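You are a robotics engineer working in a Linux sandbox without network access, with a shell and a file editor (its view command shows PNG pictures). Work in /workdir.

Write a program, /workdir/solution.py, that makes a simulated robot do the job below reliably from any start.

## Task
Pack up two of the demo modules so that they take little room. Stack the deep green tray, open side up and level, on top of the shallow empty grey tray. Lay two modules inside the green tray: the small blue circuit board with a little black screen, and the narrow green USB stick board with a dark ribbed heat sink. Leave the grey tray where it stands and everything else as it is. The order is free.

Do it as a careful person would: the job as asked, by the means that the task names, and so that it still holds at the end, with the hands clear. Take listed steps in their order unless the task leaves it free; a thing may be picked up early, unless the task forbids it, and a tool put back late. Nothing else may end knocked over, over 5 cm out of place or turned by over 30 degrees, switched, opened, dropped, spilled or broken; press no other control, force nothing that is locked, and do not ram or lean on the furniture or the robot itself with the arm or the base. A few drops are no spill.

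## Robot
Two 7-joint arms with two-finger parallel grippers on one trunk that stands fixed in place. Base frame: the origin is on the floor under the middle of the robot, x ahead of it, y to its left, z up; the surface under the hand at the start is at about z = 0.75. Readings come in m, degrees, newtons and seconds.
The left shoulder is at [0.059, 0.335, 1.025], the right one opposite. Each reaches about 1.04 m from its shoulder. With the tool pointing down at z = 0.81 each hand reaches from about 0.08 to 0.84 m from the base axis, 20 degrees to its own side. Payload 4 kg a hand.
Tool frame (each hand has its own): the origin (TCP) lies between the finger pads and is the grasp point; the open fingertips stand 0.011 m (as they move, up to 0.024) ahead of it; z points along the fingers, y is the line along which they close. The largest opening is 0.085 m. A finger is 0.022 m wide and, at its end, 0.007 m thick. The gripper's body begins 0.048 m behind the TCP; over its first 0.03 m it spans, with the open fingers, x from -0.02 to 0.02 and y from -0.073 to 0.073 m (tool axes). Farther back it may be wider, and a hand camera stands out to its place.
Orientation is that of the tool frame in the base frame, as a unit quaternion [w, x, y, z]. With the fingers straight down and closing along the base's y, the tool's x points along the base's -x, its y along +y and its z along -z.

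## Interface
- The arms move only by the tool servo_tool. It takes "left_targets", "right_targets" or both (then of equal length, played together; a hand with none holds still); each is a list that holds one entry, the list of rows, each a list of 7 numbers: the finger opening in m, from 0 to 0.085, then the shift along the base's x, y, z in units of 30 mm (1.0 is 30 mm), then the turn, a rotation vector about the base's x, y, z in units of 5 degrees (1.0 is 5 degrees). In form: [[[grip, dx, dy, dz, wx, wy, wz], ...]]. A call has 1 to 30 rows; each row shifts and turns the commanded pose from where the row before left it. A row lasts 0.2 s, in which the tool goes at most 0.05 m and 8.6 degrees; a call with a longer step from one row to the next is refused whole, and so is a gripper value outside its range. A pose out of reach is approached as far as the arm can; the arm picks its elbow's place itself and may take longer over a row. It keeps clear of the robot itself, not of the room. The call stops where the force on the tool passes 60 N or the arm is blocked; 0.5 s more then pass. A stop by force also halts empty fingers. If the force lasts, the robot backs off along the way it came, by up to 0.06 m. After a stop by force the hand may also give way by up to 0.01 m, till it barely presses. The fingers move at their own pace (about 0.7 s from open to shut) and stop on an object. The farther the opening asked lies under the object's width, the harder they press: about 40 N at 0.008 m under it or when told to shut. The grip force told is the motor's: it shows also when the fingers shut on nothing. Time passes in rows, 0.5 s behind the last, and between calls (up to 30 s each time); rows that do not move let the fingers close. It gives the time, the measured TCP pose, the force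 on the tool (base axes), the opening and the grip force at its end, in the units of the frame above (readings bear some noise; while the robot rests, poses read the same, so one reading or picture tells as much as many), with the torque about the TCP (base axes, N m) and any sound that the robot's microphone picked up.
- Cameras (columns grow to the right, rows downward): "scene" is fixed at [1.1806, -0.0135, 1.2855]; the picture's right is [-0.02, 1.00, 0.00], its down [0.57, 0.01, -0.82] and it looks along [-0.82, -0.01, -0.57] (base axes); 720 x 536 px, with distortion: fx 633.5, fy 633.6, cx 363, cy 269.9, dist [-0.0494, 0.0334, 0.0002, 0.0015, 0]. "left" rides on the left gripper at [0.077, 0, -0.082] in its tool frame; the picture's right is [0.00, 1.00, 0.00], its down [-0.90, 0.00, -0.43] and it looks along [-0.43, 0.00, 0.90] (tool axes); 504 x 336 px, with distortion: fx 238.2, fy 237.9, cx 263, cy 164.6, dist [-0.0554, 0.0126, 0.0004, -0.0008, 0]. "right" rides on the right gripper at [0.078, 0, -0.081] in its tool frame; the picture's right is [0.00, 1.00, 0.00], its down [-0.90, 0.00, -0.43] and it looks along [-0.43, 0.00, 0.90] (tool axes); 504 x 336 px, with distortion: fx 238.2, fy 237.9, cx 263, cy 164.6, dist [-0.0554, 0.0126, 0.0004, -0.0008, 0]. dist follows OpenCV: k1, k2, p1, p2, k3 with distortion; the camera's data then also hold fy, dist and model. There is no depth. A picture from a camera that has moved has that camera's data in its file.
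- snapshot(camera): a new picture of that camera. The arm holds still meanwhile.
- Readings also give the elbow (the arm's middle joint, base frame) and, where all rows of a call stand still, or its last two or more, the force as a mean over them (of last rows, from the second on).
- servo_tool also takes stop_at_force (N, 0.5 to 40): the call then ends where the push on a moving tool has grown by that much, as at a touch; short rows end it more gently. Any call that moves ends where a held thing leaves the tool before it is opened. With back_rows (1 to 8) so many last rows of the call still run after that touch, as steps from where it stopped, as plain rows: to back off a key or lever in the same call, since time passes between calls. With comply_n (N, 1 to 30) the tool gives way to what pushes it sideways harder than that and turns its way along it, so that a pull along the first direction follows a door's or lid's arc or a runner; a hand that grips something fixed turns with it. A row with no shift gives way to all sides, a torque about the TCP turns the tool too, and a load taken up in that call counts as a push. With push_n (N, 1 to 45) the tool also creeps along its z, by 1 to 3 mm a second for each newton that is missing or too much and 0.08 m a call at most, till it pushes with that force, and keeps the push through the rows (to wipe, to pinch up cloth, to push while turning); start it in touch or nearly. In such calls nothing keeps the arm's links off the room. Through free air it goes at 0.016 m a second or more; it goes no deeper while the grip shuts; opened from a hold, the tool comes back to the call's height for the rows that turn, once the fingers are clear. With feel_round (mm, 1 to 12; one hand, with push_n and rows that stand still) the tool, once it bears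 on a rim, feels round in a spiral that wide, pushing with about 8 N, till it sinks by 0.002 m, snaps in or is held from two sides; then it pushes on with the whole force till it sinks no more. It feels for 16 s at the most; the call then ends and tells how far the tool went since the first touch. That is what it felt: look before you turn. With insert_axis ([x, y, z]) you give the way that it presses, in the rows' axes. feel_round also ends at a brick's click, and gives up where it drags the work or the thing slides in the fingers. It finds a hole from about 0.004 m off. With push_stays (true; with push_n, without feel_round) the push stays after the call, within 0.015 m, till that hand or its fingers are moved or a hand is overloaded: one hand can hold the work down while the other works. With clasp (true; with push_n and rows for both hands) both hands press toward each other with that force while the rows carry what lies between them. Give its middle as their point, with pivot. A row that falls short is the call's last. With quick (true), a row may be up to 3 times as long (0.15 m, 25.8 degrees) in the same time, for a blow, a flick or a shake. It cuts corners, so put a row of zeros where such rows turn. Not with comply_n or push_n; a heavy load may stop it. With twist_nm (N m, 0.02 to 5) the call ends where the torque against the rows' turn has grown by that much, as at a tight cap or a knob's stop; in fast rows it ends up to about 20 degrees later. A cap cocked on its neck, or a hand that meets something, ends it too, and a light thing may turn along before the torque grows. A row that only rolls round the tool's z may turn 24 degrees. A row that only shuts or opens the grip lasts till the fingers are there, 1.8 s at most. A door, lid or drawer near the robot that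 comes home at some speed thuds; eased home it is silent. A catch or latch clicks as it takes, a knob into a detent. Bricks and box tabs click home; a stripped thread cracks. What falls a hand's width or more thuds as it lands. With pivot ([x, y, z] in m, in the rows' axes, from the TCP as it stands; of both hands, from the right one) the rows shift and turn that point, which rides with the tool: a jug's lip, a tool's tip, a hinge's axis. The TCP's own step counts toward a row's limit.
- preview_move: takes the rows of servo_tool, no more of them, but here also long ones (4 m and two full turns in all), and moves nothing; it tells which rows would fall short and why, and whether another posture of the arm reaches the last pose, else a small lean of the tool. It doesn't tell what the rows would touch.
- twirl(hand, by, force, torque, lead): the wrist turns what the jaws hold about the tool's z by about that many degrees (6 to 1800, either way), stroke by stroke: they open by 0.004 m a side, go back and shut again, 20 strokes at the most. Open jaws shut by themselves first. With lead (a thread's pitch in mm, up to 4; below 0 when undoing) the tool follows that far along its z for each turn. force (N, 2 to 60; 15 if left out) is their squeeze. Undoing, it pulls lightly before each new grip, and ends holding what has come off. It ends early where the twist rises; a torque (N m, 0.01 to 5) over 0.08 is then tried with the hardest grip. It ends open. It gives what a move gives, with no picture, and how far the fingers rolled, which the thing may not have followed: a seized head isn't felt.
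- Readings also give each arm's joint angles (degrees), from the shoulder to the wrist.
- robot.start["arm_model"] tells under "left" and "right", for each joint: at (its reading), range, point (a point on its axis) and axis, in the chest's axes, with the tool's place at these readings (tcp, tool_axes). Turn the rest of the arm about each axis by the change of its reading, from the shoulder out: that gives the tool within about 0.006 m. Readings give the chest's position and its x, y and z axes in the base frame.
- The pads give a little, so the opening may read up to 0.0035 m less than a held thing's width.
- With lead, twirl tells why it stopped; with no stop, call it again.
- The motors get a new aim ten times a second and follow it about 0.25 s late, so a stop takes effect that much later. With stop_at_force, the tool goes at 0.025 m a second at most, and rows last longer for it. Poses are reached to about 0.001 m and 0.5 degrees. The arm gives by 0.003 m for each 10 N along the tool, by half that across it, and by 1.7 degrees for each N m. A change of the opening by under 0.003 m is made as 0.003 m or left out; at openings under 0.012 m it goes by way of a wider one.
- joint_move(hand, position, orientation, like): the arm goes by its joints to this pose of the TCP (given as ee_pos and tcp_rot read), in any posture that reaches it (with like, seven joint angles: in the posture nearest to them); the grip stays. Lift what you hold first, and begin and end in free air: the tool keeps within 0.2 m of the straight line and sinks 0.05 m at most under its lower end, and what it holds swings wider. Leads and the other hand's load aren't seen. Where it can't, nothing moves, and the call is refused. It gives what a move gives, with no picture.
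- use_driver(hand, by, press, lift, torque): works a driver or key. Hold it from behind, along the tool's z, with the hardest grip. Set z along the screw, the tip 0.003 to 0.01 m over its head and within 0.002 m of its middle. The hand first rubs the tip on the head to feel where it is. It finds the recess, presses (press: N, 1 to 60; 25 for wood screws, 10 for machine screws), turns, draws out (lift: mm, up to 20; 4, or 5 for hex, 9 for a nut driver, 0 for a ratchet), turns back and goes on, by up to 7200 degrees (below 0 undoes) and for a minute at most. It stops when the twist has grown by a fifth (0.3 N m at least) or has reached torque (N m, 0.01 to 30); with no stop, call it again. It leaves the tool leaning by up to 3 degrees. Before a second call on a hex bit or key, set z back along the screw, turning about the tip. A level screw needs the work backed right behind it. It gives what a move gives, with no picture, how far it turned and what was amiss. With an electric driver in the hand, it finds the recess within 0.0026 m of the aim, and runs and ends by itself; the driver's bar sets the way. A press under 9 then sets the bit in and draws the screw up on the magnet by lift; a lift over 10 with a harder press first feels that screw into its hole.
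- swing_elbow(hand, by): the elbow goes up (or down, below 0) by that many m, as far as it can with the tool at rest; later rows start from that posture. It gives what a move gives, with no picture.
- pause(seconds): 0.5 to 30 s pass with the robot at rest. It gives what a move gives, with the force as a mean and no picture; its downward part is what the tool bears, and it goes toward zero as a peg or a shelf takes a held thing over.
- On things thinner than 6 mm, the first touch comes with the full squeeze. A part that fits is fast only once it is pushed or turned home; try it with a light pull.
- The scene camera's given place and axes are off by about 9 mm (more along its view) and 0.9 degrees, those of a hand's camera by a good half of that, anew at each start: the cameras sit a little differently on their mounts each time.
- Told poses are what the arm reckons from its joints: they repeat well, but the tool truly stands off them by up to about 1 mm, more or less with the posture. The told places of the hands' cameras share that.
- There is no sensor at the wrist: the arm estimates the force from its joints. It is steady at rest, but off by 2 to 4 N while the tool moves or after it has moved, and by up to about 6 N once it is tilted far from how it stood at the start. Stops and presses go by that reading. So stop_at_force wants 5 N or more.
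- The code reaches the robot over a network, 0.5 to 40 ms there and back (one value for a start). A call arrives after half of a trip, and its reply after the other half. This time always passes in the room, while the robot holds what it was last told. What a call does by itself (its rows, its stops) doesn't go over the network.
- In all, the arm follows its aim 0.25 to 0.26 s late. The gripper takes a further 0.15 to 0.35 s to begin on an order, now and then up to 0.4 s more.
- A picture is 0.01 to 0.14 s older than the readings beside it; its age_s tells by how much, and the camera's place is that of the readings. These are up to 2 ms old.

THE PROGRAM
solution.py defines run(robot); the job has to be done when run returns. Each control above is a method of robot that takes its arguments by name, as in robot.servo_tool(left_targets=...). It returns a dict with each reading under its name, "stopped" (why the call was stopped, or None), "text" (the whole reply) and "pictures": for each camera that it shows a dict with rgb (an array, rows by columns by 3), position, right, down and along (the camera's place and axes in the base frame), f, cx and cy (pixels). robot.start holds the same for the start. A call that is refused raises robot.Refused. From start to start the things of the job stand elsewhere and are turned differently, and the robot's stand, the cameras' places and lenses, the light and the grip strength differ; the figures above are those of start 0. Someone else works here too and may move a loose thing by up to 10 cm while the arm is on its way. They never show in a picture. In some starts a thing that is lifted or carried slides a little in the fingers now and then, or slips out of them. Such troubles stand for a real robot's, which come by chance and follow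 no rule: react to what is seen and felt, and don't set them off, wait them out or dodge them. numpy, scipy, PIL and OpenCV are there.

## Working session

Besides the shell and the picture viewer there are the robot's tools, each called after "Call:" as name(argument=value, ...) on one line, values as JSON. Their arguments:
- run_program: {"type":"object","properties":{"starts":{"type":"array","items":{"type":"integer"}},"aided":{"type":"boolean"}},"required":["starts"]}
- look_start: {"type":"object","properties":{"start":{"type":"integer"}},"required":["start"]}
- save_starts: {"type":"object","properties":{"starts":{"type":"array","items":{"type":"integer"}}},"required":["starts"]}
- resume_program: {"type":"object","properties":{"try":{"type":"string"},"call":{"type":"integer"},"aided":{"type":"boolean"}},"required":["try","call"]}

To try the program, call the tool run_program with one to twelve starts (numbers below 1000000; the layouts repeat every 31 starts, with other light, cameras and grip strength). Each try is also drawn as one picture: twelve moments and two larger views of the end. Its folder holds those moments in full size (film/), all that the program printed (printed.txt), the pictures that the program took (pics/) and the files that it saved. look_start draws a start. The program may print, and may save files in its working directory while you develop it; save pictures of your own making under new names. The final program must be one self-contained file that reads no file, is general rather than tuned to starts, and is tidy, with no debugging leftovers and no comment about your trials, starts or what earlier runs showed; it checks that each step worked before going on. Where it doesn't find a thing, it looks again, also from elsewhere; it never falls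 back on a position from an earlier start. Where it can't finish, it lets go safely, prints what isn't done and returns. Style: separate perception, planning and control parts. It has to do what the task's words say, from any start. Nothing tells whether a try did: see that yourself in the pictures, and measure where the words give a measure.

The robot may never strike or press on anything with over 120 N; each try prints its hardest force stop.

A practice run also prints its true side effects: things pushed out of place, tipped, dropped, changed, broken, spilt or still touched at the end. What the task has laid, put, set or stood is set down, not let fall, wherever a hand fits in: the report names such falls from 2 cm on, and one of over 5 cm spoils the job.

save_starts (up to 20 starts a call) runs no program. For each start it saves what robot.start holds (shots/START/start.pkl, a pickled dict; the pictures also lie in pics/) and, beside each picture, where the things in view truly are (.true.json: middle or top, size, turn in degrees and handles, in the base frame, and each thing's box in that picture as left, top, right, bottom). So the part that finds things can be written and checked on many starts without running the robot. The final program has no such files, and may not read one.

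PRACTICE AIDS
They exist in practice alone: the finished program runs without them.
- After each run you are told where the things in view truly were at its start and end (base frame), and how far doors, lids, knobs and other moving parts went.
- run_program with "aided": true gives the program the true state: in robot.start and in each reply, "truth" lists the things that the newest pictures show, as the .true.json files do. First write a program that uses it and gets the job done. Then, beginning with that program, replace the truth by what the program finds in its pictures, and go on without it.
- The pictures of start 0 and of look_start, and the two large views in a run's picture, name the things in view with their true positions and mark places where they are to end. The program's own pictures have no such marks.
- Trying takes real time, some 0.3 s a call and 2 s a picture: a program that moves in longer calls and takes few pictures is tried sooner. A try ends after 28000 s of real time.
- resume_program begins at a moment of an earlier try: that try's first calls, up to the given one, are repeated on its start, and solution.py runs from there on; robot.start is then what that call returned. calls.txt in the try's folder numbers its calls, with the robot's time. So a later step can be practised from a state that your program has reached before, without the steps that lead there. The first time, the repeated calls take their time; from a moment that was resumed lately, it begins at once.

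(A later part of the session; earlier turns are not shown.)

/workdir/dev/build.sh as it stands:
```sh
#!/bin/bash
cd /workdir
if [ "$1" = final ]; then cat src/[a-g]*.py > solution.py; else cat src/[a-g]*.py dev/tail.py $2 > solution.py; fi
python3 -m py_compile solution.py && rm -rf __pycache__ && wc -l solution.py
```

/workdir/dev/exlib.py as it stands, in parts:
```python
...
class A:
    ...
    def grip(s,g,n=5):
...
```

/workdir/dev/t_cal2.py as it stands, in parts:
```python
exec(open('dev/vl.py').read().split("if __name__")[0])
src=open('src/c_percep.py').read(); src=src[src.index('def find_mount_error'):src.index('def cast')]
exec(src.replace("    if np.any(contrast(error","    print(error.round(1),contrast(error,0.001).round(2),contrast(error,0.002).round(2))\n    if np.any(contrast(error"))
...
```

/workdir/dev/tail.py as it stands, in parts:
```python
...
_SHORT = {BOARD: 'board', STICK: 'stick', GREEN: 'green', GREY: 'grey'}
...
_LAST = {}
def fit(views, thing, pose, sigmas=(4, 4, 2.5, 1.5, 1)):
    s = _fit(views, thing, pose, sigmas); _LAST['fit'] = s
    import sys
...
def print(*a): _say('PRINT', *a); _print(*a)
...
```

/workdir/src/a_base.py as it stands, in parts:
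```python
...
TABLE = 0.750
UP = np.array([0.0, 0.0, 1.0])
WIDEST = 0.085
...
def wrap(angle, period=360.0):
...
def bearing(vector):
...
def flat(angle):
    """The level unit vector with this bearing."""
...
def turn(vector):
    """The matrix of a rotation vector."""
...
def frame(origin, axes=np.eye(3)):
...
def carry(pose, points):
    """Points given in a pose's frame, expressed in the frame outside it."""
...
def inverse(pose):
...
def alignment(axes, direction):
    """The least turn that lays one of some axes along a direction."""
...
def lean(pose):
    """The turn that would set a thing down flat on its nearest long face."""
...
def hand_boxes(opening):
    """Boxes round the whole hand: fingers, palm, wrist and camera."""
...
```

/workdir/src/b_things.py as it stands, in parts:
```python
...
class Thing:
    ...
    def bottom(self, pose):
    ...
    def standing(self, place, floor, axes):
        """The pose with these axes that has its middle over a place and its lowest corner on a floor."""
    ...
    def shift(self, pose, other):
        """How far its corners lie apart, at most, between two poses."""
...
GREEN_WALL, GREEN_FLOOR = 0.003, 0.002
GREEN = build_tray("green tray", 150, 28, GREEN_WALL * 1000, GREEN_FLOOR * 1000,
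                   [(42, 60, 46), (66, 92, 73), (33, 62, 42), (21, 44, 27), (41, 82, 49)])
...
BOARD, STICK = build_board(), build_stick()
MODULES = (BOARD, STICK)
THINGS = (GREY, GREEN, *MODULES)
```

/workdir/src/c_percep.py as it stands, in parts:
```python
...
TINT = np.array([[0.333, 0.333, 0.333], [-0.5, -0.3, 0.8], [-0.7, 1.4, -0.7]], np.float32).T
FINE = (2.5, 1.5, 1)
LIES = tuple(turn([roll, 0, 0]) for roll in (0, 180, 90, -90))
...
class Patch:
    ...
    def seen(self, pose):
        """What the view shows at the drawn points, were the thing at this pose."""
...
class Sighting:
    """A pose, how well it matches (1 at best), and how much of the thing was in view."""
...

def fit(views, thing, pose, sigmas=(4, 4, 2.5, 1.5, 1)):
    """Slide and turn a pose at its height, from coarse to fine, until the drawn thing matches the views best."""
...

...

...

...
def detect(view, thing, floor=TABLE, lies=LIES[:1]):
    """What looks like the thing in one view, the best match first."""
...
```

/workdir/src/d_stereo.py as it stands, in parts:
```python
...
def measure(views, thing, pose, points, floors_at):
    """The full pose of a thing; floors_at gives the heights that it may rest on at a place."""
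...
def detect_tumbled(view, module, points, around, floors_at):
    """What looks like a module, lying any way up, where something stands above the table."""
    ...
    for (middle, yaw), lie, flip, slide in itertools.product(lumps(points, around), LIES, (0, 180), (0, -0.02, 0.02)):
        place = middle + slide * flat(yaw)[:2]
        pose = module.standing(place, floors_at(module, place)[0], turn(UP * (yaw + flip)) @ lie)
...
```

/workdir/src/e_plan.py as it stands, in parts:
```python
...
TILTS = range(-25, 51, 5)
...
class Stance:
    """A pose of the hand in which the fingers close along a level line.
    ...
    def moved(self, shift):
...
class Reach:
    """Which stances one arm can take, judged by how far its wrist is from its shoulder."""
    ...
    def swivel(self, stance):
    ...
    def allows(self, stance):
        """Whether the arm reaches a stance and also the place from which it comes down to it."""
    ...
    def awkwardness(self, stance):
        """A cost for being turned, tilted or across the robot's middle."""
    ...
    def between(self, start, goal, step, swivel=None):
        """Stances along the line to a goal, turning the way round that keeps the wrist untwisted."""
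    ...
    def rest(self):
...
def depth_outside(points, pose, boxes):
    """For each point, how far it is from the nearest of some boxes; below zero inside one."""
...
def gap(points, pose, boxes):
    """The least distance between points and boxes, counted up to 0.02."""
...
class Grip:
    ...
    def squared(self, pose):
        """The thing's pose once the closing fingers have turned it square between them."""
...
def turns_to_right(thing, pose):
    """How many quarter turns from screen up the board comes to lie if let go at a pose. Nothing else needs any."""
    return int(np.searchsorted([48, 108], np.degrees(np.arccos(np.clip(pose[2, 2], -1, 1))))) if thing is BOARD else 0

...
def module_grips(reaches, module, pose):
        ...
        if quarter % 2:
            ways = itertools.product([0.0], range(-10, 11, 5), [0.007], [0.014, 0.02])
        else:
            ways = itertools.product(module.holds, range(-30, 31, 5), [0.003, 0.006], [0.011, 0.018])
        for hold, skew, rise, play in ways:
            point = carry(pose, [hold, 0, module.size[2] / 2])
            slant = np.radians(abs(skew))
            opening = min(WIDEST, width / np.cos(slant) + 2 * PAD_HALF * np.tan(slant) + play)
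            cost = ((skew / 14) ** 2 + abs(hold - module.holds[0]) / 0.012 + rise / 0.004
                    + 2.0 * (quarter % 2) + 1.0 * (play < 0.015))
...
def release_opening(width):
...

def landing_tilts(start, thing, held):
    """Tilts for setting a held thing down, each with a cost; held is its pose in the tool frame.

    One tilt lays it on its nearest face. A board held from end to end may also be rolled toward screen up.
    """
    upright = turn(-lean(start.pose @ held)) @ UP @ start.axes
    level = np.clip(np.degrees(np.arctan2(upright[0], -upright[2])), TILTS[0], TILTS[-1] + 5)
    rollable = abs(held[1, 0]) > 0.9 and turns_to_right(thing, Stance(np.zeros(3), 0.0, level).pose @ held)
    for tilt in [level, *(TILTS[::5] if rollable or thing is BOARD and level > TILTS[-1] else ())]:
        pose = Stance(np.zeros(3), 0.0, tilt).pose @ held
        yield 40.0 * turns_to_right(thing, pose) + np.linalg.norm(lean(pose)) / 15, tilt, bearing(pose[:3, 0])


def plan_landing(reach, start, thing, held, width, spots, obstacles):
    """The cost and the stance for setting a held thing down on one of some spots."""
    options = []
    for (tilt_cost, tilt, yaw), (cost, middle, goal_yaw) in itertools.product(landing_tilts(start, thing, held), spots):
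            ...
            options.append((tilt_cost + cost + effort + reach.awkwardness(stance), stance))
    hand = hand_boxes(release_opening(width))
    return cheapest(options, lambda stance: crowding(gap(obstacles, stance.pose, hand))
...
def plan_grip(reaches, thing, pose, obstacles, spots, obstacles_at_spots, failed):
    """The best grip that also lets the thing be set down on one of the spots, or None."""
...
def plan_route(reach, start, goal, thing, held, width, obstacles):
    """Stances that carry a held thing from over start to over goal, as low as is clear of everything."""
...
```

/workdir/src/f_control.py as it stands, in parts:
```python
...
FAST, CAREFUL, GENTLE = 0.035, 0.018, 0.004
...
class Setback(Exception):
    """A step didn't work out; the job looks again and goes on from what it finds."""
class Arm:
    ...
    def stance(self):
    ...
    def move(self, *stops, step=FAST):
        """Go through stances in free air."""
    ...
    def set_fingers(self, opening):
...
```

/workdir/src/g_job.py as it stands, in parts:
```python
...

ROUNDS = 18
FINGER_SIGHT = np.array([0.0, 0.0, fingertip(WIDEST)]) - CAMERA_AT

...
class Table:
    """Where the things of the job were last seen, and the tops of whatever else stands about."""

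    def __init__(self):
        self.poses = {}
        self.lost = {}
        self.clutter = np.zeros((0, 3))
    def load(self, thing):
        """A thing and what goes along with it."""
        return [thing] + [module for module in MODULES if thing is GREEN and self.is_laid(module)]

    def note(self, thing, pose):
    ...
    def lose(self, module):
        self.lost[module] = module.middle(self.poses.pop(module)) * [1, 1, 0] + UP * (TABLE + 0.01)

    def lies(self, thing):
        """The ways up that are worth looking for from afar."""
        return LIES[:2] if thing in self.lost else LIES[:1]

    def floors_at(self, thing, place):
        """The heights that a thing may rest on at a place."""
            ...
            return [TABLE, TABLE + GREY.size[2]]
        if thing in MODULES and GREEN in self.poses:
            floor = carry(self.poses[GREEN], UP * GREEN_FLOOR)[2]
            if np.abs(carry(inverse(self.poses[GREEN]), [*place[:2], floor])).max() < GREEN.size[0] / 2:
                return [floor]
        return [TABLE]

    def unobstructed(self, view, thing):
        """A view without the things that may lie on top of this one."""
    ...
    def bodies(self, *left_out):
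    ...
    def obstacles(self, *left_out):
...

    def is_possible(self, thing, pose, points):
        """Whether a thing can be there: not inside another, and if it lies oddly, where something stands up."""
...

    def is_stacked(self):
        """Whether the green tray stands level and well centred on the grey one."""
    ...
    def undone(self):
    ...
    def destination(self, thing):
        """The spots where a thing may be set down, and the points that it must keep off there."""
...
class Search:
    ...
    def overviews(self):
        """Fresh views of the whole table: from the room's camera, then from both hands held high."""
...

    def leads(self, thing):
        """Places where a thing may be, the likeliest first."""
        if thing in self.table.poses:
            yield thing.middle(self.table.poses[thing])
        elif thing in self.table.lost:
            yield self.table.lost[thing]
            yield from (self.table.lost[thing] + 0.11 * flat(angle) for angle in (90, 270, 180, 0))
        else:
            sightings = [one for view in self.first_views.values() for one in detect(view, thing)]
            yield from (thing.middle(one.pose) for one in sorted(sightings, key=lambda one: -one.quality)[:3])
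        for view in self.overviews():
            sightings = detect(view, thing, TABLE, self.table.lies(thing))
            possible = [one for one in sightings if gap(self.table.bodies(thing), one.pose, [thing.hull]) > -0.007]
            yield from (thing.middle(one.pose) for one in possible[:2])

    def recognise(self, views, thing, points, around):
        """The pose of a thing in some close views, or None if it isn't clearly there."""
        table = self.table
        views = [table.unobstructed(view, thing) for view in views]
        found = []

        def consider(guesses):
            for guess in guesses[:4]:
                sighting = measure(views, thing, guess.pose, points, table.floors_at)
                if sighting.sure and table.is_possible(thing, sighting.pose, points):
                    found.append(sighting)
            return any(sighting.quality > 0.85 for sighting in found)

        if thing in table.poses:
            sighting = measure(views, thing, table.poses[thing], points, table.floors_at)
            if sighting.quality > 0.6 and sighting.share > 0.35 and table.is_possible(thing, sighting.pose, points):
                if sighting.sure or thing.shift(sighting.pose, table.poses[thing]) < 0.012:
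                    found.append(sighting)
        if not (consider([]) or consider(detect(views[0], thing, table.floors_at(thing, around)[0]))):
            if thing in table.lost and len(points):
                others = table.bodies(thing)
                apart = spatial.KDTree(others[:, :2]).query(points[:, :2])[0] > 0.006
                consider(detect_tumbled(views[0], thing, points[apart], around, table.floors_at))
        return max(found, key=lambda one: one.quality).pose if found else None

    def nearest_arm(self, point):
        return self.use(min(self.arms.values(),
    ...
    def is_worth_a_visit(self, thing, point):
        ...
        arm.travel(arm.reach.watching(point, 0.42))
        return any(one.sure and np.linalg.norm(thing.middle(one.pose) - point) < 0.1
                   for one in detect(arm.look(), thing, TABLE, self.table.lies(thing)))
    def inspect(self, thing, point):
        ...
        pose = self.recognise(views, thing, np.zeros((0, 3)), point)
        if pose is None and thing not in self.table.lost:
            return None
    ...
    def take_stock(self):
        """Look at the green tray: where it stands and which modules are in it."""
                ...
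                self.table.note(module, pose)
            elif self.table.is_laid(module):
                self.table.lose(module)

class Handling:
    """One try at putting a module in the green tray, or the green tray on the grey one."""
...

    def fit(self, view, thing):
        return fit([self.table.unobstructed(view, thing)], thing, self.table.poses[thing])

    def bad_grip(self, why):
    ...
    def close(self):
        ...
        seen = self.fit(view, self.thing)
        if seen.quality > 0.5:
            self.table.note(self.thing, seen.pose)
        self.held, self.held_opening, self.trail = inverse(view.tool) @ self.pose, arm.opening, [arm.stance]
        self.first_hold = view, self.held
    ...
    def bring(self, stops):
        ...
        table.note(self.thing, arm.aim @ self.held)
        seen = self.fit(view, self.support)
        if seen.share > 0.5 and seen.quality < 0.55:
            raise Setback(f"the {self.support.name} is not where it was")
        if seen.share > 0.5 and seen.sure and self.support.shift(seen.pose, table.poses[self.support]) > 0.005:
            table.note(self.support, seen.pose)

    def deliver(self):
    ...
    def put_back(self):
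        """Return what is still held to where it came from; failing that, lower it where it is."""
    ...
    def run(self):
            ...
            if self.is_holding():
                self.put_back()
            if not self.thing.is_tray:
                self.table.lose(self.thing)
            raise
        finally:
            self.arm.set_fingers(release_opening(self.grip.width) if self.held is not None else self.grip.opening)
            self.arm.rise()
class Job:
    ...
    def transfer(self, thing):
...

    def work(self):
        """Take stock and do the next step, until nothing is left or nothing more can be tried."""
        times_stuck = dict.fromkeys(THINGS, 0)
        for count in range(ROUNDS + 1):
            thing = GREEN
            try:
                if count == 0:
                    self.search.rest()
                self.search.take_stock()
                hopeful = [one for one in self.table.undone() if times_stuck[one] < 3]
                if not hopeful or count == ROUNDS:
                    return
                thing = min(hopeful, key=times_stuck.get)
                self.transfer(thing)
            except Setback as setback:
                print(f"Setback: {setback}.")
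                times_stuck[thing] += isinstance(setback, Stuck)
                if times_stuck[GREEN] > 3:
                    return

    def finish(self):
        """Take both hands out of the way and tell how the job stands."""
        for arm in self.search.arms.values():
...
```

```bash
cd /workdir; python3 - <<'E'
def rp(a,b):
    global s
    assert s.count(a)==1,(s.count(a),a)
    s=s.replace(a,b)
s=open('src/e_plan.py').read()
i=s.index("def landing_tilts("); j=s.index("def plan_landing(")
s=s[:i]+'''def landing_tilts(start, thing, held):
    """Ways to tilt the hand for setting a thing down, as (cost, tilt, the thing's bearing at heading 0).

    held is the thing's pose in the tool frame. It is laid on its nearest face if the hand can tilt so far,
    and a tipped board that is held from end to end may be rolled toward screen up.
    """
    upright = turn(-lean(start.pose @ held)) @ UP @ start.axes
    tilts = [start.tilt, np.clip(np.degrees(np.arctan2(upright[0], -upright[2])), TILTS[0], TILTS[-1])]
    if abs(held[1, 0]) > 0.9 and turns_to_right(thing, start.pose @ held):
        tilts += TILTS[::5]
    for tilt in np.unique(np.round(tilts)):
        pose = Stance(np.zeros(3), 0.0, tilt).pose @ held
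        yield 40.0 * turns_to_right(thing, pose) + np.linalg.norm(lean(pose)) / 12, tilt, bearing(pose[:3, 0])


'''+s[j:]
open('src/e_plan.py','w').write(s)

s=open('src/g_job.py').read()
rp("ROUNDS = 18\n","TRIES = 7\n")
rp('''    """Where the things of the job were last seen, and the tops of whatever else stands about."""
''','''    """Where the things of the job were last seen, and the tops of whatever else stands about.

    A module that has been in a hand may lie any way up. Till it is seen again it has only a pose in let_go.
    """
''')
rp("self.lost = {}","self.let_go = {}")
rp("if thing is GREEN and self.is_laid(module)]","if thing is GREEN and self.is_inside(module)]")
rp('''        self.lost[module] = module.middle(self.poses.pop(module)) * [1, 1, 0] + UP * (TABLE + 0.01)
''','''        self.let_go[module] = self.poses.pop(module)
''')
rp("if thing in self.lost else LIES[:1]","if thing in self.let_go else LIES[:1]")
rp('''        if thing in MODULES and GREEN in self.poses:
            floor = carry(self.poses[GREEN], UP * GREEN_FLOOR)[2]
            if np.abs(carry(inverse(self.poses[GREEN]), [*place[:2], floor])).max() < GREEN.size[0] / 2:
                return [floor]
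        return [TABLE]
''','''        if thing in MODULES and self.is_over_tray(place):
            return [carry(self.poses[GREEN], UP * GREEN_FLOOR)[2]]
        return [TABLE]

    def is_over_tray(self, place):
        return GREEN in self.poses and np.abs(carry(inverse(self.poses[GREEN]), place)[:2]).max() < GREEN.size[0] / 2
''')
i=s.index("    def is_possible("); j=s.index("    def is_stacked(")
s=s[:i]+'''    def is_credible(self, thing, sighting, points, expected):
        """Whether to believe a sighting: it must match well, be in free room, and lie as usual or show a relief.

        A poorer match will do where the thing was expected, and for a relief in the green tray.
        """
        pose, middle = sighting.pose, thing.middle(sighting.pose)
        if sighting.quality < 0.6 or sighting.share < 0.35 or not TABLE - 0.012 < thing.bottom(pose) < TABLE + 0.06:
            return False
        matches = sighting.sure or expected is not None and thing.shift(pose, expected) < 0.012
        if thing.is_tray:
            return matches and pose[2, 2] > 0.8
        if gap(self.bodies(thing), pose, [thing.hull]) < -0.007:
            return False
        if np.sum(depth_outside(points, pose, [thing.hull]) < 0.005) >= 20:
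            return matches or thing in self.let_go and self.is_over_tray(middle)
        return matches and pose[2, 2] > 0.999 and thing.bottom(pose) < self.floors_at(thing, middle)[0] + 0.002

    def is_inside(self, module):
        if module not in self.poses or GREEN not in self.poses:
            return False
        outline = module.outline(inverse(self.poses[GREEN]) @ self.poses[module])
        return np.abs(outline[:, :2]).max() < GREEN.size[0] / 2 + 0.003 and outline[:, 2].max() < GREEN.size[2] + 0.005

    def is_laid(self, module):
        """Whether a module lies down in the green tray; the board has to have its screen up."""
        return self.is_inside(module) and (module is not BOARD or self.poses[module][2, 2] > 0.94)

'''+s[j:]
i=s.index("    def leads("); j=s.index("    def nearest_arm(")
s=s[:i]+'''    def leads(self, thing):
        """Places where a thing may be, the likeliest first. What fell out of the fingers hasn't gone far."""
        table = self.table
        if thing in table.poses:
            yield thing.middle(table.poses[thing])
        if thing in table.let_go:
            below = np.array([*thing.middle(table.let_go[thing])[:2], TABLE + 0.01])
            yield below
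            yield from (below + 0.11 * flat(angle) for angle in (90, 270, 180, 0))
        elif thing not in table.poses:
            sightings = [one for view in self.first_views.values() for one in detect(view, thing)]
            yield from (thing.middle(one.pose) for one in sorted(sightings, key=lambda one: -one.quality)[:3])
        for view in self.overviews():
            poses = [one.pose for one in detect(view, thing, TABLE, table.lies(thing))
                     if gap(table.bodies(thing), one.pose, [thing.hull]) > -0.007]
            yield from [thing.middle(pose) for pose in poses if thing.shift(pose, table.let_go.get(thing, pose)) < 0.4][:2]

    def recognise(self, views, thing, points, around):
        """The pose of a thing in some close views, or None if it isn't clearly there."""
        table = self.table
        views = [table.unobstructed(view, thing) for view in views]
        expected = table.poses.get(thing, table.let_go.get(thing))

        def guesses():
            yield [] if expected is None else [expected]
            yield [one.pose for one in detect(views[0], thing, table.floors_at(thing, around)[0])]
            if thing in table.let_go and len(points):
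                apart = spatial.KDTree(table.bodies(thing)[:, :2]).query(points[:, :2])[0] > 0.006
                yield [one.pose for one in detect_tumbled(views[0], thing, points[apart], around, table.floors_at)]

        best = Sighting(None)
        for poses in guesses():
            for sighting in (measure(views, thing, pose, points, table.floors_at) for pose in poses[:5]):
                if sighting.quality > best.quality and table.is_credible(thing, sighting, points, expected):
                    best = sighting
            if best.quality > 0.88:
                break
        return best.pose

'''+s[j:]
rp("return any(one.sure and np.linalg.norm","return any(one.quality > 0.85 and np.linalg.norm")
rp("if pose is None and thing not in self.table.lost:","if pose is None and thing not in self.table.let_go:")
rp('''            elif self.table.is_laid(module):
''','''            elif module in self.table.poses and self.table.is_over_tray(module.middle(self.table.poses[module])):
''')
rp('''        if seen.quality > 0.5:
            self.table.note(self.thing, seen.pose)
''','''        if seen.quality > 0.8:
            self.table.note(self.thing, seen.pose)
''')
rp('''    def fit(self, view, thing):
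        return fit([self.table.unobstructed(view, thing)], thing, self.table.poses[thing])
''','''    def fit(self, view, thing, sigmas=COARSE):
        return fit([self.table.unobstructed(view, thing)], thing, self.table.poses[thing], sigmas)
''')
rp('''        seen = self.fit(view, self.support)
        if seen.share > 0.5 and seen.quality < 0.55:
            raise Setback(f"the {self.support.name} is not where it was")
        if seen.share > 0.5 and seen.sure and self.support.shift(seen.pose, table.poses[self.support]) > 0.005:
            table.note(self.support, seen.pose)
''','''        unmoved, seen = self.fit(view, self.support, sigmas=()), self.fit(view, self.support)
        if unmoved.share > 0.5 and seen.sure and seen.quality > unmoved.quality + 0.08:
            table.note(self.support, seen.pose)
        elif unmoved.share > 0.5 and unmoved.quality < 0.55:
            raise Setback(f"the {self.support.name} is not where it was")
''')
rp('''                self.put_back()
            if not self.thing.is_tray:
                self.table.lose(self.thing)
            raise
        finally:
''','''                self.put_back()
            raise
        finally:
            if self.thing in MODULES:
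                self.table.lose(self.thing)
''')
i=s.index("    def work("); j=s.index("    def finish(")
s=s[:i]+'''    def work(self):
        """Take stock and do the next step, until nothing is left or nothing more can be tried."""
        tries, times_stuck = dict.fromkeys(THINGS, 0), dict.fromkeys(THINGS, 0)
        for count in range(4 * TRIES):
            thing = GREEN
            try:
                if count == 0:
                    self.search.rest()
                self.search.take_stock()
                hopeful = [one for one in self.table.undone() if tries[one] < TRIES and times_stuck[one] < 3]
                if not hopeful:
                    return
                thing = min(hopeful, key=times_stuck.get)
                tries[thing] += 1
                self.transfer(thing)
            except Setback as setback:
                print(f"Setback: {setback}.")
                times_stuck[thing] += isinstance(setback, Stuck)
                if times_stuck[GREEN] > 3:
                    return

'''+s[j:]
open('src/g_job.py','w').write(s)
s=open('src/c_percep.py').read()
rp("FINE = (2.5, 1.5, 1)","COARSE, FINE = (4, 4, 2.5, 1.5, 1), (2.5, 1.5, 1)")
rp("sigmas=(4, 4, 2.5, 1.5, 1))","sigmas=COARSE)")
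open('src/c_percep.py','w').write(s)
s=open('src/d_stereo.py').read()
rp("place = middle + slide * flat(yaw)[:2]","place = np.array([*middle, TABLE]) + slide * flat(yaw)")
open('src/d_stereo.py','w').write(s)
E
grep -n "lost" src/*.py
cat > dev/t_right.py <<'E'
exec(open('dev/pl.py').read())
st=pickle.load(open('shots/0/start.pkl','rb'))
R=[Reach(h,np.add(st['arm_model'][h]['point'][1],st['chest position'])) for h in ('left','right')]
rng=np.random.default_rng(int(sys.argv[1]))
for k in range(int(sys.argv[2])):
    tb=Table(); tb.poses[GREEN]=frame([rng.uniform(.5,.75),rng.uniform(-.14,.1),TABLE],turn(UP*rng.uniform(0,90)))
    while 1:
        pl=carry(tb.poses[GREEN],[*rng.uniform(-.11,.11,2),0]); 
        p=BOARD.standing(pl,tb.floors_at(BOARD,pl)[0],turn(UP*rng.uniform(0,360))@LIES[1+k%3])
        if gap(tb.bodies(),p,[BOARD.hull])>0: break
    tb.poses[BOARD]=p; out=['in' if tb.is_inside(BOARD) else 'out','%d'%turns_to_right(BOARD,p)]
    for step in range(5):
        t0=time.time(); p=tb.poses[BOARD]
        g=plan_grip(R,BOARD,p,tb.obstacles(BOARD),*tb.destination(BOARD),[])
        if g is None: out.append('NONE'); break
        held=inverse(g.stance.pose)@g.squared(p)
        c,l=plan_landing(g.reach,g.stance,BOARD,held,g.width,*tb.destination(BOARD))
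        c2,l2=plan_landing(g.reach,l.moved(UP*.035),BOARD,held,g.width,*tb.destination(BOARD))
        r=plan_route(g.reach,g.stance,l,BOARD,held,g.width,tb.obstacles(BOARD))
        q=l.pose@held; n=turns_to_right(BOARD,q)
        ax=turn(alignment(q[:3,2:3].T,UP))@q[:3,:3] if n==0 else turn(lean(q))@q[:3,:3]
        tb.poses[BOARD]=BOARD.standing(BOARD.middle(q),TABLE+.002,ax)
        out.append('| %s w%.0f t%d>%d>%d sw%.0f>%.0f c%.0f r%s n%d %.0fs'%(g.reach.side[0],g.width*1000,g.stance.tilt,l.tilt,l2.tilt,g.reach.swivel(g.stance),g.reach.swivel(l),c,r and '%.0f'%((BOARD.bottom(r[0].pose@held)-TABLE)*1000),n,time.time()-t0))
        if tb.is_laid(BOARD): break
    print(k,*out,flush=True)
E
timeout 550 python3 dev/t_right.py 0 15
```

```text
0 in 2 | r w29 t5>5>5 sw-22>-17 c80 r13 n2 14s | r w29 t0>0>0 sw-17>-17 c80 r13 n2 14s | r w29 t0>0>0 sw-17>-17 c80 r13 n2 14s | r w29 t0>0>0 sw-17>-17 c80 r13 n2 14s | r w29 t0>0>0 sw-17>-17 c80 r13 n2 14s
1 in 1 | l w16 t10>10>10 sw-38>-5 c41 r13 n1 10s | l w16 t5>5>5 sw-5>-5 c40 r13 n1 12s | l w16 t5>5>5 sw-5>-5 c40 r13 n1 12s | l w16 t5>5>5 sw-5>-5 c40 r13 n1 12s | l w16 t5>5>5 sw-5>-5 c40 r13 n1 12s
2 out 1 | r w66 t0>50>50 sw-7>10 c9 r40 n0 14s
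3 out 2 | l w66 t-25>50>50 sw-66>-56 c46 r37 n1 13s | l w66 t-25>25>25 sw-54>-55 c6 r13 n0 20s
4 in 1 | l w66 t30>-25>-25 sw44>-61 c7 r13 n0 26s
5 out 1 | l w66 t0>50>50 sw23>3 c9 r40 n0 7s
6 out 2 | l w29 t15>15>15 sw15>18 c81 r37 n2 3s | l w29 t5>5>5 sw19>19 c80 r13 n2 9s | l w29 t5>5>5 sw19>19 c80 r13 n2 10s | l w29 t5>5>5 sw19>19 c80 r13 n2 9s | l w29 t5>5>5 sw19>19 c80 r13 n2 10s
7 out 1 | l w66 t5>50>50 sw18>16 c8 r40 n0 12s
8 out 1 | r w66 t-5>50>50 sw69>55 c8 r40 n0 11s
9 in 2 | r w66 t50>-25>-25 sw49>99 c56 r13 n1 11s | l w66 t0>50>50 sw-23>22 c8 r13 n0 16s
10 out 1 | l w66 t0>50>50 sw-37>-32 c9 r40 n0 12s
11 out 1 | r w16 t10>10>10 sw13>-38 c42 r40 n1 8s | r w16 t5>5>5 sw-37>-37 c40 r13 n1 12s | r w16 t5>5>5 sw-37>-37 c40 r13 n1 12s | r w16 t5>5>5 sw-37>-37 c40 r13 n1 12s | r w16 t5>5>5 sw-37>-37 c40 r13 n1 12s
12 out 2 | r w66 t50>-25>-25 sw13>85 c48 r40 n1 4s | r w66 t5>50>50 sw-83>-49 c8 r13 n0 17s
13 out 1 | r w16 t-5>-5>-5 sw36>9 c41 r40 n1 17s | r w16 t0>0>0 sw9>9 c40 r13 n1 27s | r w16 t0>0>0 sw9>9 c40 r13 n1 29s | r w16 t0>0>0 sw9>9 c40 r13 n1 29s | r w16 t0>0>0 sw9>9 c40 r13 n1 27s
14 in 1 NONE
```

```bash
cd /workdir; python3 - <<'E'
def rp(a,b):
    global s
    assert s.count(a)==1,(s.count(a),a)
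    s=s.replace(a,b)
s=open('src/e_plan.py').read()
i=s.index("def landing_tilts("); j=s.index("    hand = hand_boxes(release_opening(width))")
s=s[:i]+'''def landing_tilts(start, thing, held):
    """Tilts of the hand for setting a thing down; held is its pose in the tool frame.

    It is laid on its nearest face if the hand can tilt so far, and a tipped board that is held
    from end to end may be rolled toward screen up.
    """
    upright = turn(-lean(start.pose @ held)) @ UP @ start.axes
    tilts = [start.tilt, np.clip(np.degrees(np.arctan2(upright[0], -upright[2])), TILTS[0], TILTS[-1])]
    if abs(held[1, 0]) > 0.9 and turns_to_right(thing, start.pose @ held):
        tilts += TILTS[::5]
    return np.unique(np.round(tilts))


def plan_landing(reach, start, thing, held, width, spots, obstacles):
    """The cost and the stance for setting a held thing down; if it must be taken again, amid the spots."""
    amid = np.mean([middle for _, middle, _ in spots], axis=0)
    options = []
    for tilt in landing_tilts(start, thing, held):
        tilted = Stance(np.zeros(3), 0.0, tilt).pose @ held
        turns, askew = turns_to_right(thing, tilted), np.linalg.norm(lean(tilted)) / 12
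        for cost, middle, yaw in spots:
            stance = Stance(np.zeros(3), yaw - bearing(tilted[:3, 0]), tilt)
            pose = stance.pose @ held
            stance = stance.moved(thing.standing(middle, middle[2], pose[:3, :3])[:3, 3] - pose[:3, 3])
            if reach.allows(stance):
                cost = 40 * turns + np.linalg.norm(middle - amid) / 0.005 if turns else cost
                effort = abs(wrap(stance.heading - start.heading)) / 90
                effort += np.linalg.norm(stance.position - start.position) / 0.15
                options.append((cost + askew + effort + reach.awkwardness(stance), stance))
'''+s[j:]
rp('''            ways = itertools.product([0.0], range(-10, 11, 5), [0.007], [0.014, 0.02])
''','''            ways = itertools.product([0.0, -0.007, 0.007], range(-10, 11, 5), [0.007], [0.014, 0.02])
''')
rp('''            point = carry(pose, [hold, 0, module.size[2] / 2])
''','''            point = module.middle(pose) + hold * (flat(square) if quarter % 2 else pose[:3, 0])
''')
rp("abs(hold - module.holds[0]) / 0.012","abs(hold - holds[0]) / 0.012")
rp('''            ways = itertools.product([0.0, -0.007, 0.007], range(-10, 11, 5), [0.007], [0.014, 0.02])
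        else:
            ways = itertools.product(module.holds, range(-30, 31, 5), [0.003, 0.006], [0.011, 0.018])
        for hold, skew, rise, play in ways:
            point = module.middle(pose) + hold * (flat(square) if quarter % 2 else pose[:3, 0])
''','''            along, holds = flat(square), (0.0, -0.007, 0.007)
            ways = itertools.product(holds, range(-10, 11, 5), [0.007], [0.014, 0.02])
        else:
            along, holds = pose[:3, 0], module.holds
            ways = itertools.product(holds, range(-30, 31, 5), [0.003, 0.006], [0.011, 0.018])
        for hold, skew, rise, play in ways:
            point = module.middle(pose) + hold * along
''')
open('src/e_plan.py','w').write(s)
E
timeout 570 python3 dev/t_right.py 0 15 > /tmp/o1 & timeout 570 python3 dev/t_right.py 1 15 > /tmp/o2; wait; cat /tmp/o1 /tmp/o2
```

```text
0 in 2 | r w29 t5>5>5 sw-22>-20 c81 r13 n2 14s | r w66 t-25>50>50 sw70>72 c44 r13 n1 29s | r w66 t-25>25>25 sw70>69 c6 r13 n0 23s
1 in 1 | l w16 t10>10>10 sw-38>-7 c41 r13 n1 13s | l w16 t10>10>10 sw-7>-7 c40 r13 n1 14s | l w16 t10>10>10 sw-7>-7 c40 r13 n1 14s | l w16 t10>10>10 sw-7>-7 c40 r13 n1 14s | l w16 t10>10>10 sw-7>-7 c40 r13 n1 14s
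2 out 1 | r w66 t-5>50>50 sw-18>-34 c12 r40 n0 14s
3 out 2 | l w66 t-25>50>50 sw-66>-58 c44 r37 n1 15s | l w66 t-25>25>25 sw-57>-55 c6 r13 n0 27s
4 in 1 | l w66 t30>-25>-25 sw44>-61 c7 r13 n0 33s
5 out 1 | l w66 t5>50>50 sw13>3 c8 r40 n0 9s
6 out 2 | l w29 t15>15>15 sw15>21 c81 r37 n2 4s | l w29 t5>5>5 sw21>21 c80 r13 n2 22s | l w29 t5>5>5 sw21>21 c80 r13 n2 23s | l w29 t5>5>5 sw21>21 c80 r13 n2 23s | l w29 t5>5>5 sw21>21 c80 r13 n2 23s
7 out 1 | l w66 t0>50>50 sw18>-27 c13 r40 n0 16s
8 out 1 | r w66 t-5>50>50 sw69>55 c8 r40 n0 18s
9 in 2 | r w66 t50>50>50 sw44>12 c82 r13 n2 16s | r w66 t50>50>50 sw12>12 c82 r13 n2 33s | r w66 t50>50>50 sw12>12 c82 r13 n2 32s | r w66 t50>50>50 sw12>12 c82 r13 n2 33s | r w66 t50>50>50 sw12>12 c82 r13 n2 32s
10 out 1 | l w66 t-5>50>50 sw-37>12 c13 r40 n0 20s
11 out 1 | r w16 t10>10>10 sw13>5 c41 r40 n1 12s | r w66 t-25>25>25 sw95>49 c6 r13 n0 23s
0 in 2 | l w66 t50>-25>-25 sw35>80 c44 r13 n1 35s | l w66 t-25>25>25 sw-98>-52 c6 r13 n0 29s
1 out 1 | r w66 t40>-25>-25 sw-66>-65 c6 r40 n0 20s
2 out 1 | r w66 t5>50>50 sw14>37 c13 r40 n0 22s
3 out 2 | r w66 t15>15>15 sw38>27 c82 r37 n2 8s | l w66 t-25>50>50 sw-98>-9 c44 r13 n1 22s | l w66 t0>50>50 sw-8>-8 c6 r13 n0 18s
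4 in 1 | r w16 t-5>-5>-5 sw28>-2 c41 r13 n1 33s | l w66 t-15>50>50 sw-21>-20 c5 r13 n0 27s
5 out 1 | r w66 t5>50>50 sw-0>-41 c12 r40 n0 9s
6 in 2 | r w29 t-5>-5>-5 sw-38>-31 c81 r13 n2 22s | r w66 t50>-25>-25 sw59>-75 c44 r13 n1 28s | r w66 t45>-25>-25 sw-77>-78 c5 r13 n0 21s
7 in 1 | r w66 t0>50>50 sw6>31 c9 r13 n0 38s
8 out 1 | r w66 t-5>50>50 sw-18>-2 c8 r37 n0 17s
9 in 2 | r w29 t15>15>15 sw-3>10 c81 r34 n2 17s | r w66 t-25>50>50 sw99>56 c44 r13 n1 29s | r w66 t5>50>50 sw55>53 c8 r13 n0 25s
10 out 1 | r w66 t5>50>50 sw-4>-11 c8 r37 n0 6s
11 in 1 | r w16 t0>0>0 sw-36>-43 c41 r13 n1 10s | r w66 t0>50>50 sw47>46 c8 r13 n0 20s
```

```bash
cd /workdir; sed -i 's/np.searchsorted(\[48, 108\]/np.searchsorted([55, 108]/' src/e_plan.py
sed -i 's/def fit(views, thing, pose, sigmas=(4, 4, 2.5, 1.5, 1)):/def fit(views, thing, pose, sigmas=COARSE):/' dev/tail.py
cat > dev/x_drop.py <<'E'

_rng = np.random.default_rng(int(time.time()))
_left = {BOARD: 2, STICK: 1, GREEN: 1}
_bring = Handling.bring
def _bring2(h, stops):
    if len(stops) > 1 and _left[h.thing] > 0:
        _left[h.thing] -= 1
        goal = h.table.poses[h.support]
        edge = (_rng.uniform(0.06, 0.09) if h.thing is not GREEN else _rng.uniform(0.03, 0.12))
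        path = [one for a, b in zip(stops, stops[1:]) for one in h.arm.reach.between(a, b, 0.004)]
        inside = [np.abs(carry(inverse(goal), h.thing.middle(one.pose @ h.held))[:2]).max() < edge for one in path]
        if any(inside) and not inside[0]:
            h.arm.move(*stops[:1], path[inside.index(True)].moved(UP * (0 if h.thing is GREEN else _rng.uniform(0, 0.008))), step=CAREFUL)
            h.table.note(h.thing, h.arm.aim @ h.held)
            h.arm.set_fingers(min(WIDEST, h.grip.width + 0.025)); h.held_opening = 1
            raise Setback('STAGED drop of ' + _SHORT[h.thing])
    return _bring(h, stops)
Handling.bring = _bring2
E
dev/build.sh dev dev/x_drop.py
```

```text
1687 solution.py
```

Call:
run_program(starts=[1,2,4,5,6,7], aided=true)

```text
start 1: the program ran to its end; ended at 569 s after 392 calls; force stops 0; side effects: none; picture: runs/017_start1/film.png
truly, at the start (base frame, m): green dice tray middle [0.642, -0.027, 0.764], turned 55.0 degrees; grey plate tray middle [0.602, -0.355, 0.756], turned -21.0 degrees; blue signer board middle [0.866, -0.063, 0.759], turned 16.0 degrees; green dice tray top [0.642, -0.027, 0.752], turned 145.0 degrees; green stick miner middle [0.669, 0.158, 0.758], turned 0.0 degrees; round power plug middle [0.859, -0.285, 0.755], turned 90.0 degrees; white charging plug middle [0.861, -0.485, 0.754], turned 90.0 degrees
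truly, at the end (base frame, m): green dice tray middle [0.602, -0.358, 0.776], turned 70.0 degrees; grey plate tray middle [0.602, -0.356, 0.756], turned -21.0 degrees; blue signer board middle [0.623, -0.371, 0.772], turned 70.0 degrees; green dice tray top [0.602, -0.358, 0.764], turned 160.0 degrees; green stick miner middle [0.575, -0.36, 0.772], turned -20.0 degrees
truly, parts that move: wallet down key slides from 0 (shut) to 1 (open) mm: -0 at the start, -0 to -0 on the way, -0 at the end; cased miner fan turns from 0 (shut) to 360 (open) degrees: 0 at the start, 0 to 0 on the way, 0 at the end; wallet on key slides from 0 (shut) to 1 (open) mm: -0 at the start, -0 to -0 on the way, -0 at the end; touchscreen wallet side button slides from 0 (shut) to 0 (open) mm: -0 at the start, -0 to -0 on the way, -0 at the end; wallet ok key slides from 0 (shut) to 1 (open) mm: -0 at the start, -0 to -0 on the way, -0 at the end; wallet f key slides from 0 (shut) to 1 (open) mm: -0 at the start, -0 to -0 on the way, -0 at the end; signer select button slides from 0 (shut) to 0 (open) mm: -0 at the start, -0 to -0 on the way, -0 at the end; cased miner reset button slides from 0 (shut) to 1 (open) mm: -0 at the start, -0 to -0 on the way, -0 at the end
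Setback: STAGED drop of board.
Setback: STAGED drop of stick.
Setback: STAGED drop of green.
Setback: there is no clear way for the green tray.
Done: both modules lie in the green tray, which stands on the grey tray.

start 2: the program ran to its end; ended at 1298 s after 793 calls; force stops 0; side effects: none; picture: runs/017_start2/film.png
truly, at the start (base frame, m): green dice tray middle [0.571, -0.083, 0.764], turned 27.0 degrees; grey plate tray middle [0.58, -0.326, 0.756], turned 165.0 degrees; blue signer board middle [0.838, 0.097, 0.759], turned -76.0 degrees; green dice tray top [0.571, -0.083, 0.752], turned 117.0 degrees; green stick miner middle [0.669, 0.258, 0.758], turned 0.0 degrees; white charging plug middle [0.861, -0.385, 0.754], turned 90.0 degrees; round power plug middle [0.86, -0.185, 0.755], turned 90.0 degrees; chip card reader middle [0.85, -0.466, 0.771], turned -180.0 degrees; grey signer memory card middle [0.831, 0.125, 0.755], turned -166.0 degrees; spray bottle trigger middle [0.56, -0.688, 0.975], turned to -0.0 degrees (shut 0.0, open 20.0); touchscreen wallet side button middle [0.831, -0.057, 0.757], slid to -0.0 (shut 0.0, open 0.0); rubber stamp middle [0.81, -0.58, 0.79], turned -90.0 degrees; black touchscreen wallet middle [0.866, -0.087, 0.756], turned -169.0 degrees; spray bottle middle [0.56, -0.725, 0.885], turned -90.0 degrees; orange opening pick middle [0.877, -0.054, 0.751], turned 176.0 degrees
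truly, at the end (base frame, m): green dice tray middle [0.569, -0.091, 0.764], turned 28.0 degrees; grey plate tray middle [0.58, -0.326, 0.756], turned 165.0 degrees; blue signer board middle [0.58, -0.086, 0.76], turned -61.0 degrees; green dice tray top [0.569, -0.091, 0.752], turned 118.0 degrees; green stick miner middle [0.588, -0.024, 0.795], turned -6.0 degrees; spray bottle trigger middle [0.56, -0.688, 0.975], turned to -0.0 degrees (shut 0.0, open 20.0); spray bottle middle [0.56, -0.725, 0.885], turned -90.0 degrees
truly, parts that move: spray bottle trigger turns from 0 (shut) to 20 (open) degrees: -0 at the start, -0 to -0 on the way, -0 at the end; touchscreen wallet side button slides from 0 (shut) to 0 (open) mm: -0 at the start, -0 to -0 on the way, -0 at the end; wallet on key slides from 0 (shut) to 1 (open) mm: -0 at the start, -0 to -0 on the way, -0 at the end; cased miner fan turns from 0 (shut) to 360 (open) degrees: 0 at the start, 0 to 0 on the way, 0 at the end; wallet ok key slides from 0 (shut) to 1 (open) mm: -0 at the start, -0 to -0 on the way, -0 at the end; signer select button slides from 0 (shut) to 0 (open) mm: -0 at the start, -0 to -0 on the way, -0 at the end; cased miner reset button slides from 0 (shut) to 1 (open) mm: -0 at the start, -0 to -0 on the way, -0 at the end; cased miner page button slides from 0 (shut) to 1 (open) mm: -0 at the start, -0 to -0 on the way, -0 at the end
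Setback: STAGED drop of board.
Setback: STAGED drop of board.
Setback: STAGED drop of stick.
Setback: the USB stick board is nowhere to be seen.
Setback: there is no clear way for the green tray.
Setback: there is no clear way for the green tray.
Setback: there is no clear way for the green tray.
Setback: there is no clear way for the green tray.
Setback: there is no clear way for the green tray.
Setback: there is no clear way for the green tray.
Setback: there is no clear way for the green tray.
Setback: the USB stick board is nowhere to be seen.
Setback: the USB stick board is nowhere to be seen.
Not done: the USB stick board is not in the green tray.
Not done: the green tray is not on the grey tray.

start 4: the program ran to its end; ended at 597 s after 449 calls; force stops 0; side effects: none; picture: runs/017_start4/film.png
truly, at the start (base frame, m): green dice tray middle [0.585, 0.0, 0.764], turned 5.0 degrees; grey plate tray middle [0.713, -0.29, 0.756], turned -48.0 degrees; blue signer board middle [0.822, 0.137, 0.759], turned -173.0 degrees; green dice tray top [0.585, 0.0, 0.752], turned 95.0 degrees; green stick miner middle [0.669, 0.158, 0.758], turned 0.0 degrees; black touchscreen wallet middle [0.866, -0.187, 0.756], turned -169.0 degrees; orange opening pick middle [0.877, -0.154, 0.751], turned 176.0 degrees; round power plug middle [0.86, -0.285, 0.755], turned 90.0 degrees; laminated guide board middle [0.857, 0.28, 0.752], turned 180.0 degrees
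truly, at the end (base frame, m): green dice tray middle [0.713, -0.29, 0.776], turned -16.0 degrees; blue signer board middle [0.735, -0.283, 0.772], turned 152.0 degrees; green dice tray top [0.713, -0.29, 0.764], turned 74.0 degrees; green stick miner middle [0.777, -0.242, 0.791], turned -29.0 degrees
truly, parts that move: centre punch tip slides from 0 (shut) to 12 (open) mm: -0 at the start, -0 to -0 on the way, -0 at the end; cased miner fan turns from 0 (shut) to 360 (open) degrees: 0 at the start, 0 to 0 on the way, 0 at the end; signer select button slides from 0 (shut) to 0 (open) mm: -0 at the start, -0 to -0 on the way, -0 at the end; bare miner board fan turns from 0 (shut) to 360 (open) degrees: 0 at the start, 0 to 0 on the way, 0 at the end; touchscreen wallet side button slides from 0 (shut) to 0 (open) mm: -0 at the start, -0 to -0 on the way, -0 at the end; cased miner reset button slides from 0 (shut) to 1 (open) mm: -0 at the start, -0 to -0 on the way, -0 at the end; signer b key slides from 0 (shut) to 0 (open) mm: -0 at the start, -0 to -0 on the way, -0 at the end; signer c key slides from 0 (shut) to 0 (open) mm: -0 at the start, -0 to -0 on the way, -0 at the end
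Setback: STAGED drop of board.
Setback: STAGED drop of stick.
Setback: the fingers didn't close well on the USB stick board.
Setback: the fingers didn't close well on the USB stick board.
Setback: the USB stick board slipped out of the fingers.
Setback: no hand can get at the USB stick board.
Setback: STAGED drop of green.
Setback: there is no clear way for the green tray.
Setback: no hand can get at the USB stick board.
Setback: no hand can get at the USB stick board.
Not done: the USB stick board is not in the green tray.

start 5: the program ran to its end; ended at 760 s after 470 calls; force stops 0; side effects: none; picture: runs/017_start5/film.png
truly, at the start (base frame, m): green dice tray middle [0.568, 0.023, 0.764], turned 172.0 degrees; grey plate tray middle [0.567, -0.218, 0.756], turned -138.0 degrees; blue signer board middle [0.855, 0.208, 0.759], turned 165.0 degrees; green dice tray top [0.568, 0.023, 0.752], turned -98.0 degrees; green stick miner middle [0.669, 0.258, 0.758], turned 0.0 degrees; laminated guide board middle [0.857, 0.38, 0.752], turned 180.0 degrees; round power plug middle [0.86, -0.185, 0.755], turned 90.0 degrees; black touchscreen wallet middle [0.866, -0.087, 0.756], turned -169.0 degrees
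truly, at the end (base frame, m): green dice tray middle [0.57, -0.217, 0.776], turned -138.0 degrees; grey plate tray middle [0.567, -0.218, 0.756], turned -138.0 degrees; blue signer board middle [0.572, -0.227, 0.772], turned -137.0 degrees; green dice tray top [0.57, -0.217, 0.764], turned -48.0 degrees; green stick miner middle [0.566, -0.164, 0.772], turned 162.0 degrees; spray bottle trigger middle [0.56, -0.688, 0.975], turned to -0.0 degrees (shut 0.0, open 20.0); grey signer memory card middle [0.593, -0.209, 0.768], turned 134.0 degrees; spray bottle middle [0.56, -0.725, 0.885], turned -90.0 degrees
truly, parts that move: spray bottle trigger turns from 0 (shut) to 20 (open) degrees: -0 at the start, -0 to -0 on the way, -0 at the end; centre punch tip slides from 0 (shut) to 12 (open) mm: -0 at the start, -0 to -0 on the way, -0 at the end; cased miner fan turns from 0 (shut) to 360 (open) degrees: 0 at the start, 0 to 0 on the way, 0 at the end; signer select button slides from 0 (shut) to 0 (open) mm: -0 at the start, -0 to -0 on the way, -0 at the end; touchscreen wallet side button slides from 0 (shut) to 0 (open) mm: -0 at the start, -0 to -0 on the way, -0 at the end; cased miner reset button slides from 0 (shut) to 1 (open) mm: -0 at the start, -0 to -0 on the way, -0 at the end; cased miner page button slides from 0 (shut) to 1 (open) mm: -0 at the start, -0 to -0 on the way, -0 at the end; signer c key slides from 0 (shut) to 0 (open) mm: -0 at the start, -0 to -0 on the way, -0 at the end
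Setback: STAGED drop of board.
Setback: STAGED drop of board.
Setback: the blue board slipped out of the fingers.
Setback: there is no clear way for the USB stick board.
Setback: STAGED drop of stick.
Setback: STAGED drop of green.
Done: both modules lie in the green tray, which stands on the grey tray.

start 6: the program ran to its end; ended at 339 s after 275 calls; force stops 0; side effects: none; picture: runs/017_start6/film.png
truly, at the start (base frame, m): green dice tray middle [0.657, 0.086, 0.764], turned 128.0 degrees; grey plate tray middle [0.711, -0.216, 0.756], turned -119.0 degrees; blue signer board middle [0.864, 0.099, 0.759], turned 102.0 degrees; green dice tray top [0.657, 0.086, 0.752], turned -142.0 degrees; green stick miner middle [0.719, 0.258, 0.758], turned 0.0 degrees; round power plug middle [0.909, -0.185, 0.755], turned 90.0 degrees; white charging plug middle [0.911, -0.385, 0.754], turned 90.0 degrees; black touchscreen wallet middle [0.916, -0.087, 0.756], turned -169.0 degrees; chip card reader middle [0.9, -0.466, 0.771], turned 180.0 degrees
truly, at the end (base frame, m): green dice tray middle [0.645, -0.131, 0.771], turned 141.0 degrees; grey plate tray middle [0.711, -0.216, 0.756], turned -119.0 degrees; blue signer board middle [0.675, -0.121, 0.769], turned 142.0 degrees; green dice tray top [0.646, -0.131, 0.76], turned -129.0 degrees; green stick miner middle [0.622, -0.139, 0.767], turned -130.0 degrees; spray bottle middle [0.61, -0.725, 0.885], turned -90.0 degrees
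truly, parts that move: signer select button slides from 0 (shut) to 0 (open) mm: -0 at the start, -0 to -0 on the way, -0 at the end; touchscreen wallet side button slides from 0 (shut) to 0 (open) mm: -0 at the start, -0 to -0 on the way, -0 at the end; cased miner fan turns from 0 (shut) to 360 (open) degrees: 0 at the start, 0 to 0 on the way, 0 at the end; cased miner reset button slides from 0 (shut) to 1 (open) mm: -0 at the start, -0 to -0 on the way, -0 at the end; cased miner page button slides from 0 (shut) to 1 (open) mm: -0 at the start, -0 to -0 on the way, -0 at the end; signer b key slides from 0 (shut) to 0 (open) mm: -0 at the start, -0 to -0 on the way, -0 at the end; signer a key slides from 0 (shut) to 0 (open) mm: -0 at the start, -0 to -0 on the way, -0 at the end; signer c key slides from 0 (shut) to 0 (open) mm: -0 at the start, -0 to -0 on the way, -0 at the end
Setback: STAGED drop of board.
Setback: STAGED drop of stick.
Setback: STAGED drop of green.
Setback: no hand can get at the green tray.
Setback: no hand can get at the green tray.
Setback: no hand can get at the green tray.
Not done: the green tray is not on the grey tray.

start 7: the program ran to its end; ended at 458 s after 336 calls; force stops 0; side effects: none; picture: runs/017_start7/film.png
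truly, at the start (base frame, m): green dice tray middle [0.603, 0.024, 0.764], turned 97.0 degrees; grey plate tray middle [0.637, -0.145, 0.756], turned 155.0 degrees; blue signer board middle [0.779, 0.117, 0.759], turned 177.0 degrees; green dice tray top [0.603, 0.024, 0.752], turned -173.0 degrees; green stick miner middle [0.619, 0.208, 0.758], turned 0.0 degrees; touchscreen wallet side button middle [0.781, -0.107, 0.757], slid to -0.0 (shut 0.0, open 0.0); black touchscreen wallet middle [0.816, -0.137, 0.756], turned -169.0 degrees; round power plug middle [0.809, -0.235, 0.755], turned 90.0 degrees; orange opening pick middle [0.827, -0.104, 0.751], turned 176.0 degrees; clear usb dongle middle [0.858, -0.077, 0.755], turned 68.0 degrees; laminated guide board middle [0.807, 0.33, 0.752], turned 180.0 degrees; grey signer memory card middle [0.807, 0.115, 0.755], turned 87.0 degrees; oblong blank backup plate middle [0.883, -0.048, 0.753], turned 143.0 degrees; handwritten note card middle [0.895, -0.129, 0.751], turned -176.0 degrees
truly, at the end (base frame, m): green dice tray middle [0.635, -0.149, 0.776], turned 66.0 degrees; grey plate tray middle [0.637, -0.145, 0.756], turned 155.0 degrees; blue signer board middle [0.662, -0.143, 0.772], turned 159.0 degrees; green dice tray top [0.635, -0.149, 0.764], turned 156.0 degrees; green stick miner middle [0.684, -0.111, 0.772], turned -122.0 degrees; spray bottle trigger middle [0.51, -0.738, 0.975], turned to -0.0 degrees (shut 0.0, open 20.0); spray bottle middle [0.51, -0.775, 0.885], turned -90.0 degrees
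truly, parts that move: touchscreen wallet side button slides from 0 (shut) to 0 (open) mm: -0 at the start, -0 to -0 on the way, -0 at the end; spray bottle trigger turns from 0 (shut) to 20 (open) degrees: -0 at the start, -0 to -0 on the way, -0 at the end; cased miner fan turns from 0 (shut) to 360 (open) degrees: 0 at the start, 0 to 0 on the way, 0 at the end; wallet on key slides from 0 (shut) to 1 (open) mm: -0 at the start, -0 to -0 on the way, -0 at the end; centre punch tip slides from 0 (shut) to 12 (open) mm: -0 at the start, -0 to -0 on the way, -0 at the end; signer select button slides from 0 (shut) to 0 (open) mm: -0 at the start, -0 to -0 on the way, -0 at the end; signer b key slides from 0 (shut) to 0 (open) mm: -0 at the start, -0 to -0 on the way, -0 at the end; signer c key slides from 0 (shut) to 0 (open) mm: -0 at the start, -0 to -0 on the way, -0 at the end
Setback: stopped in row 10 (left hand): the held thing left the tool; the commanded pose is now the measured one.
Setback: STAGED drop of board.
Setback: the blue board slipped out of the fingers.
Setback: STAGED drop of stick.
Setback: no hand can get at the USB stick board.
Setback: STAGED drop of green.
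Done: both modules lie in the green tray, which stands on the grey tray.
```

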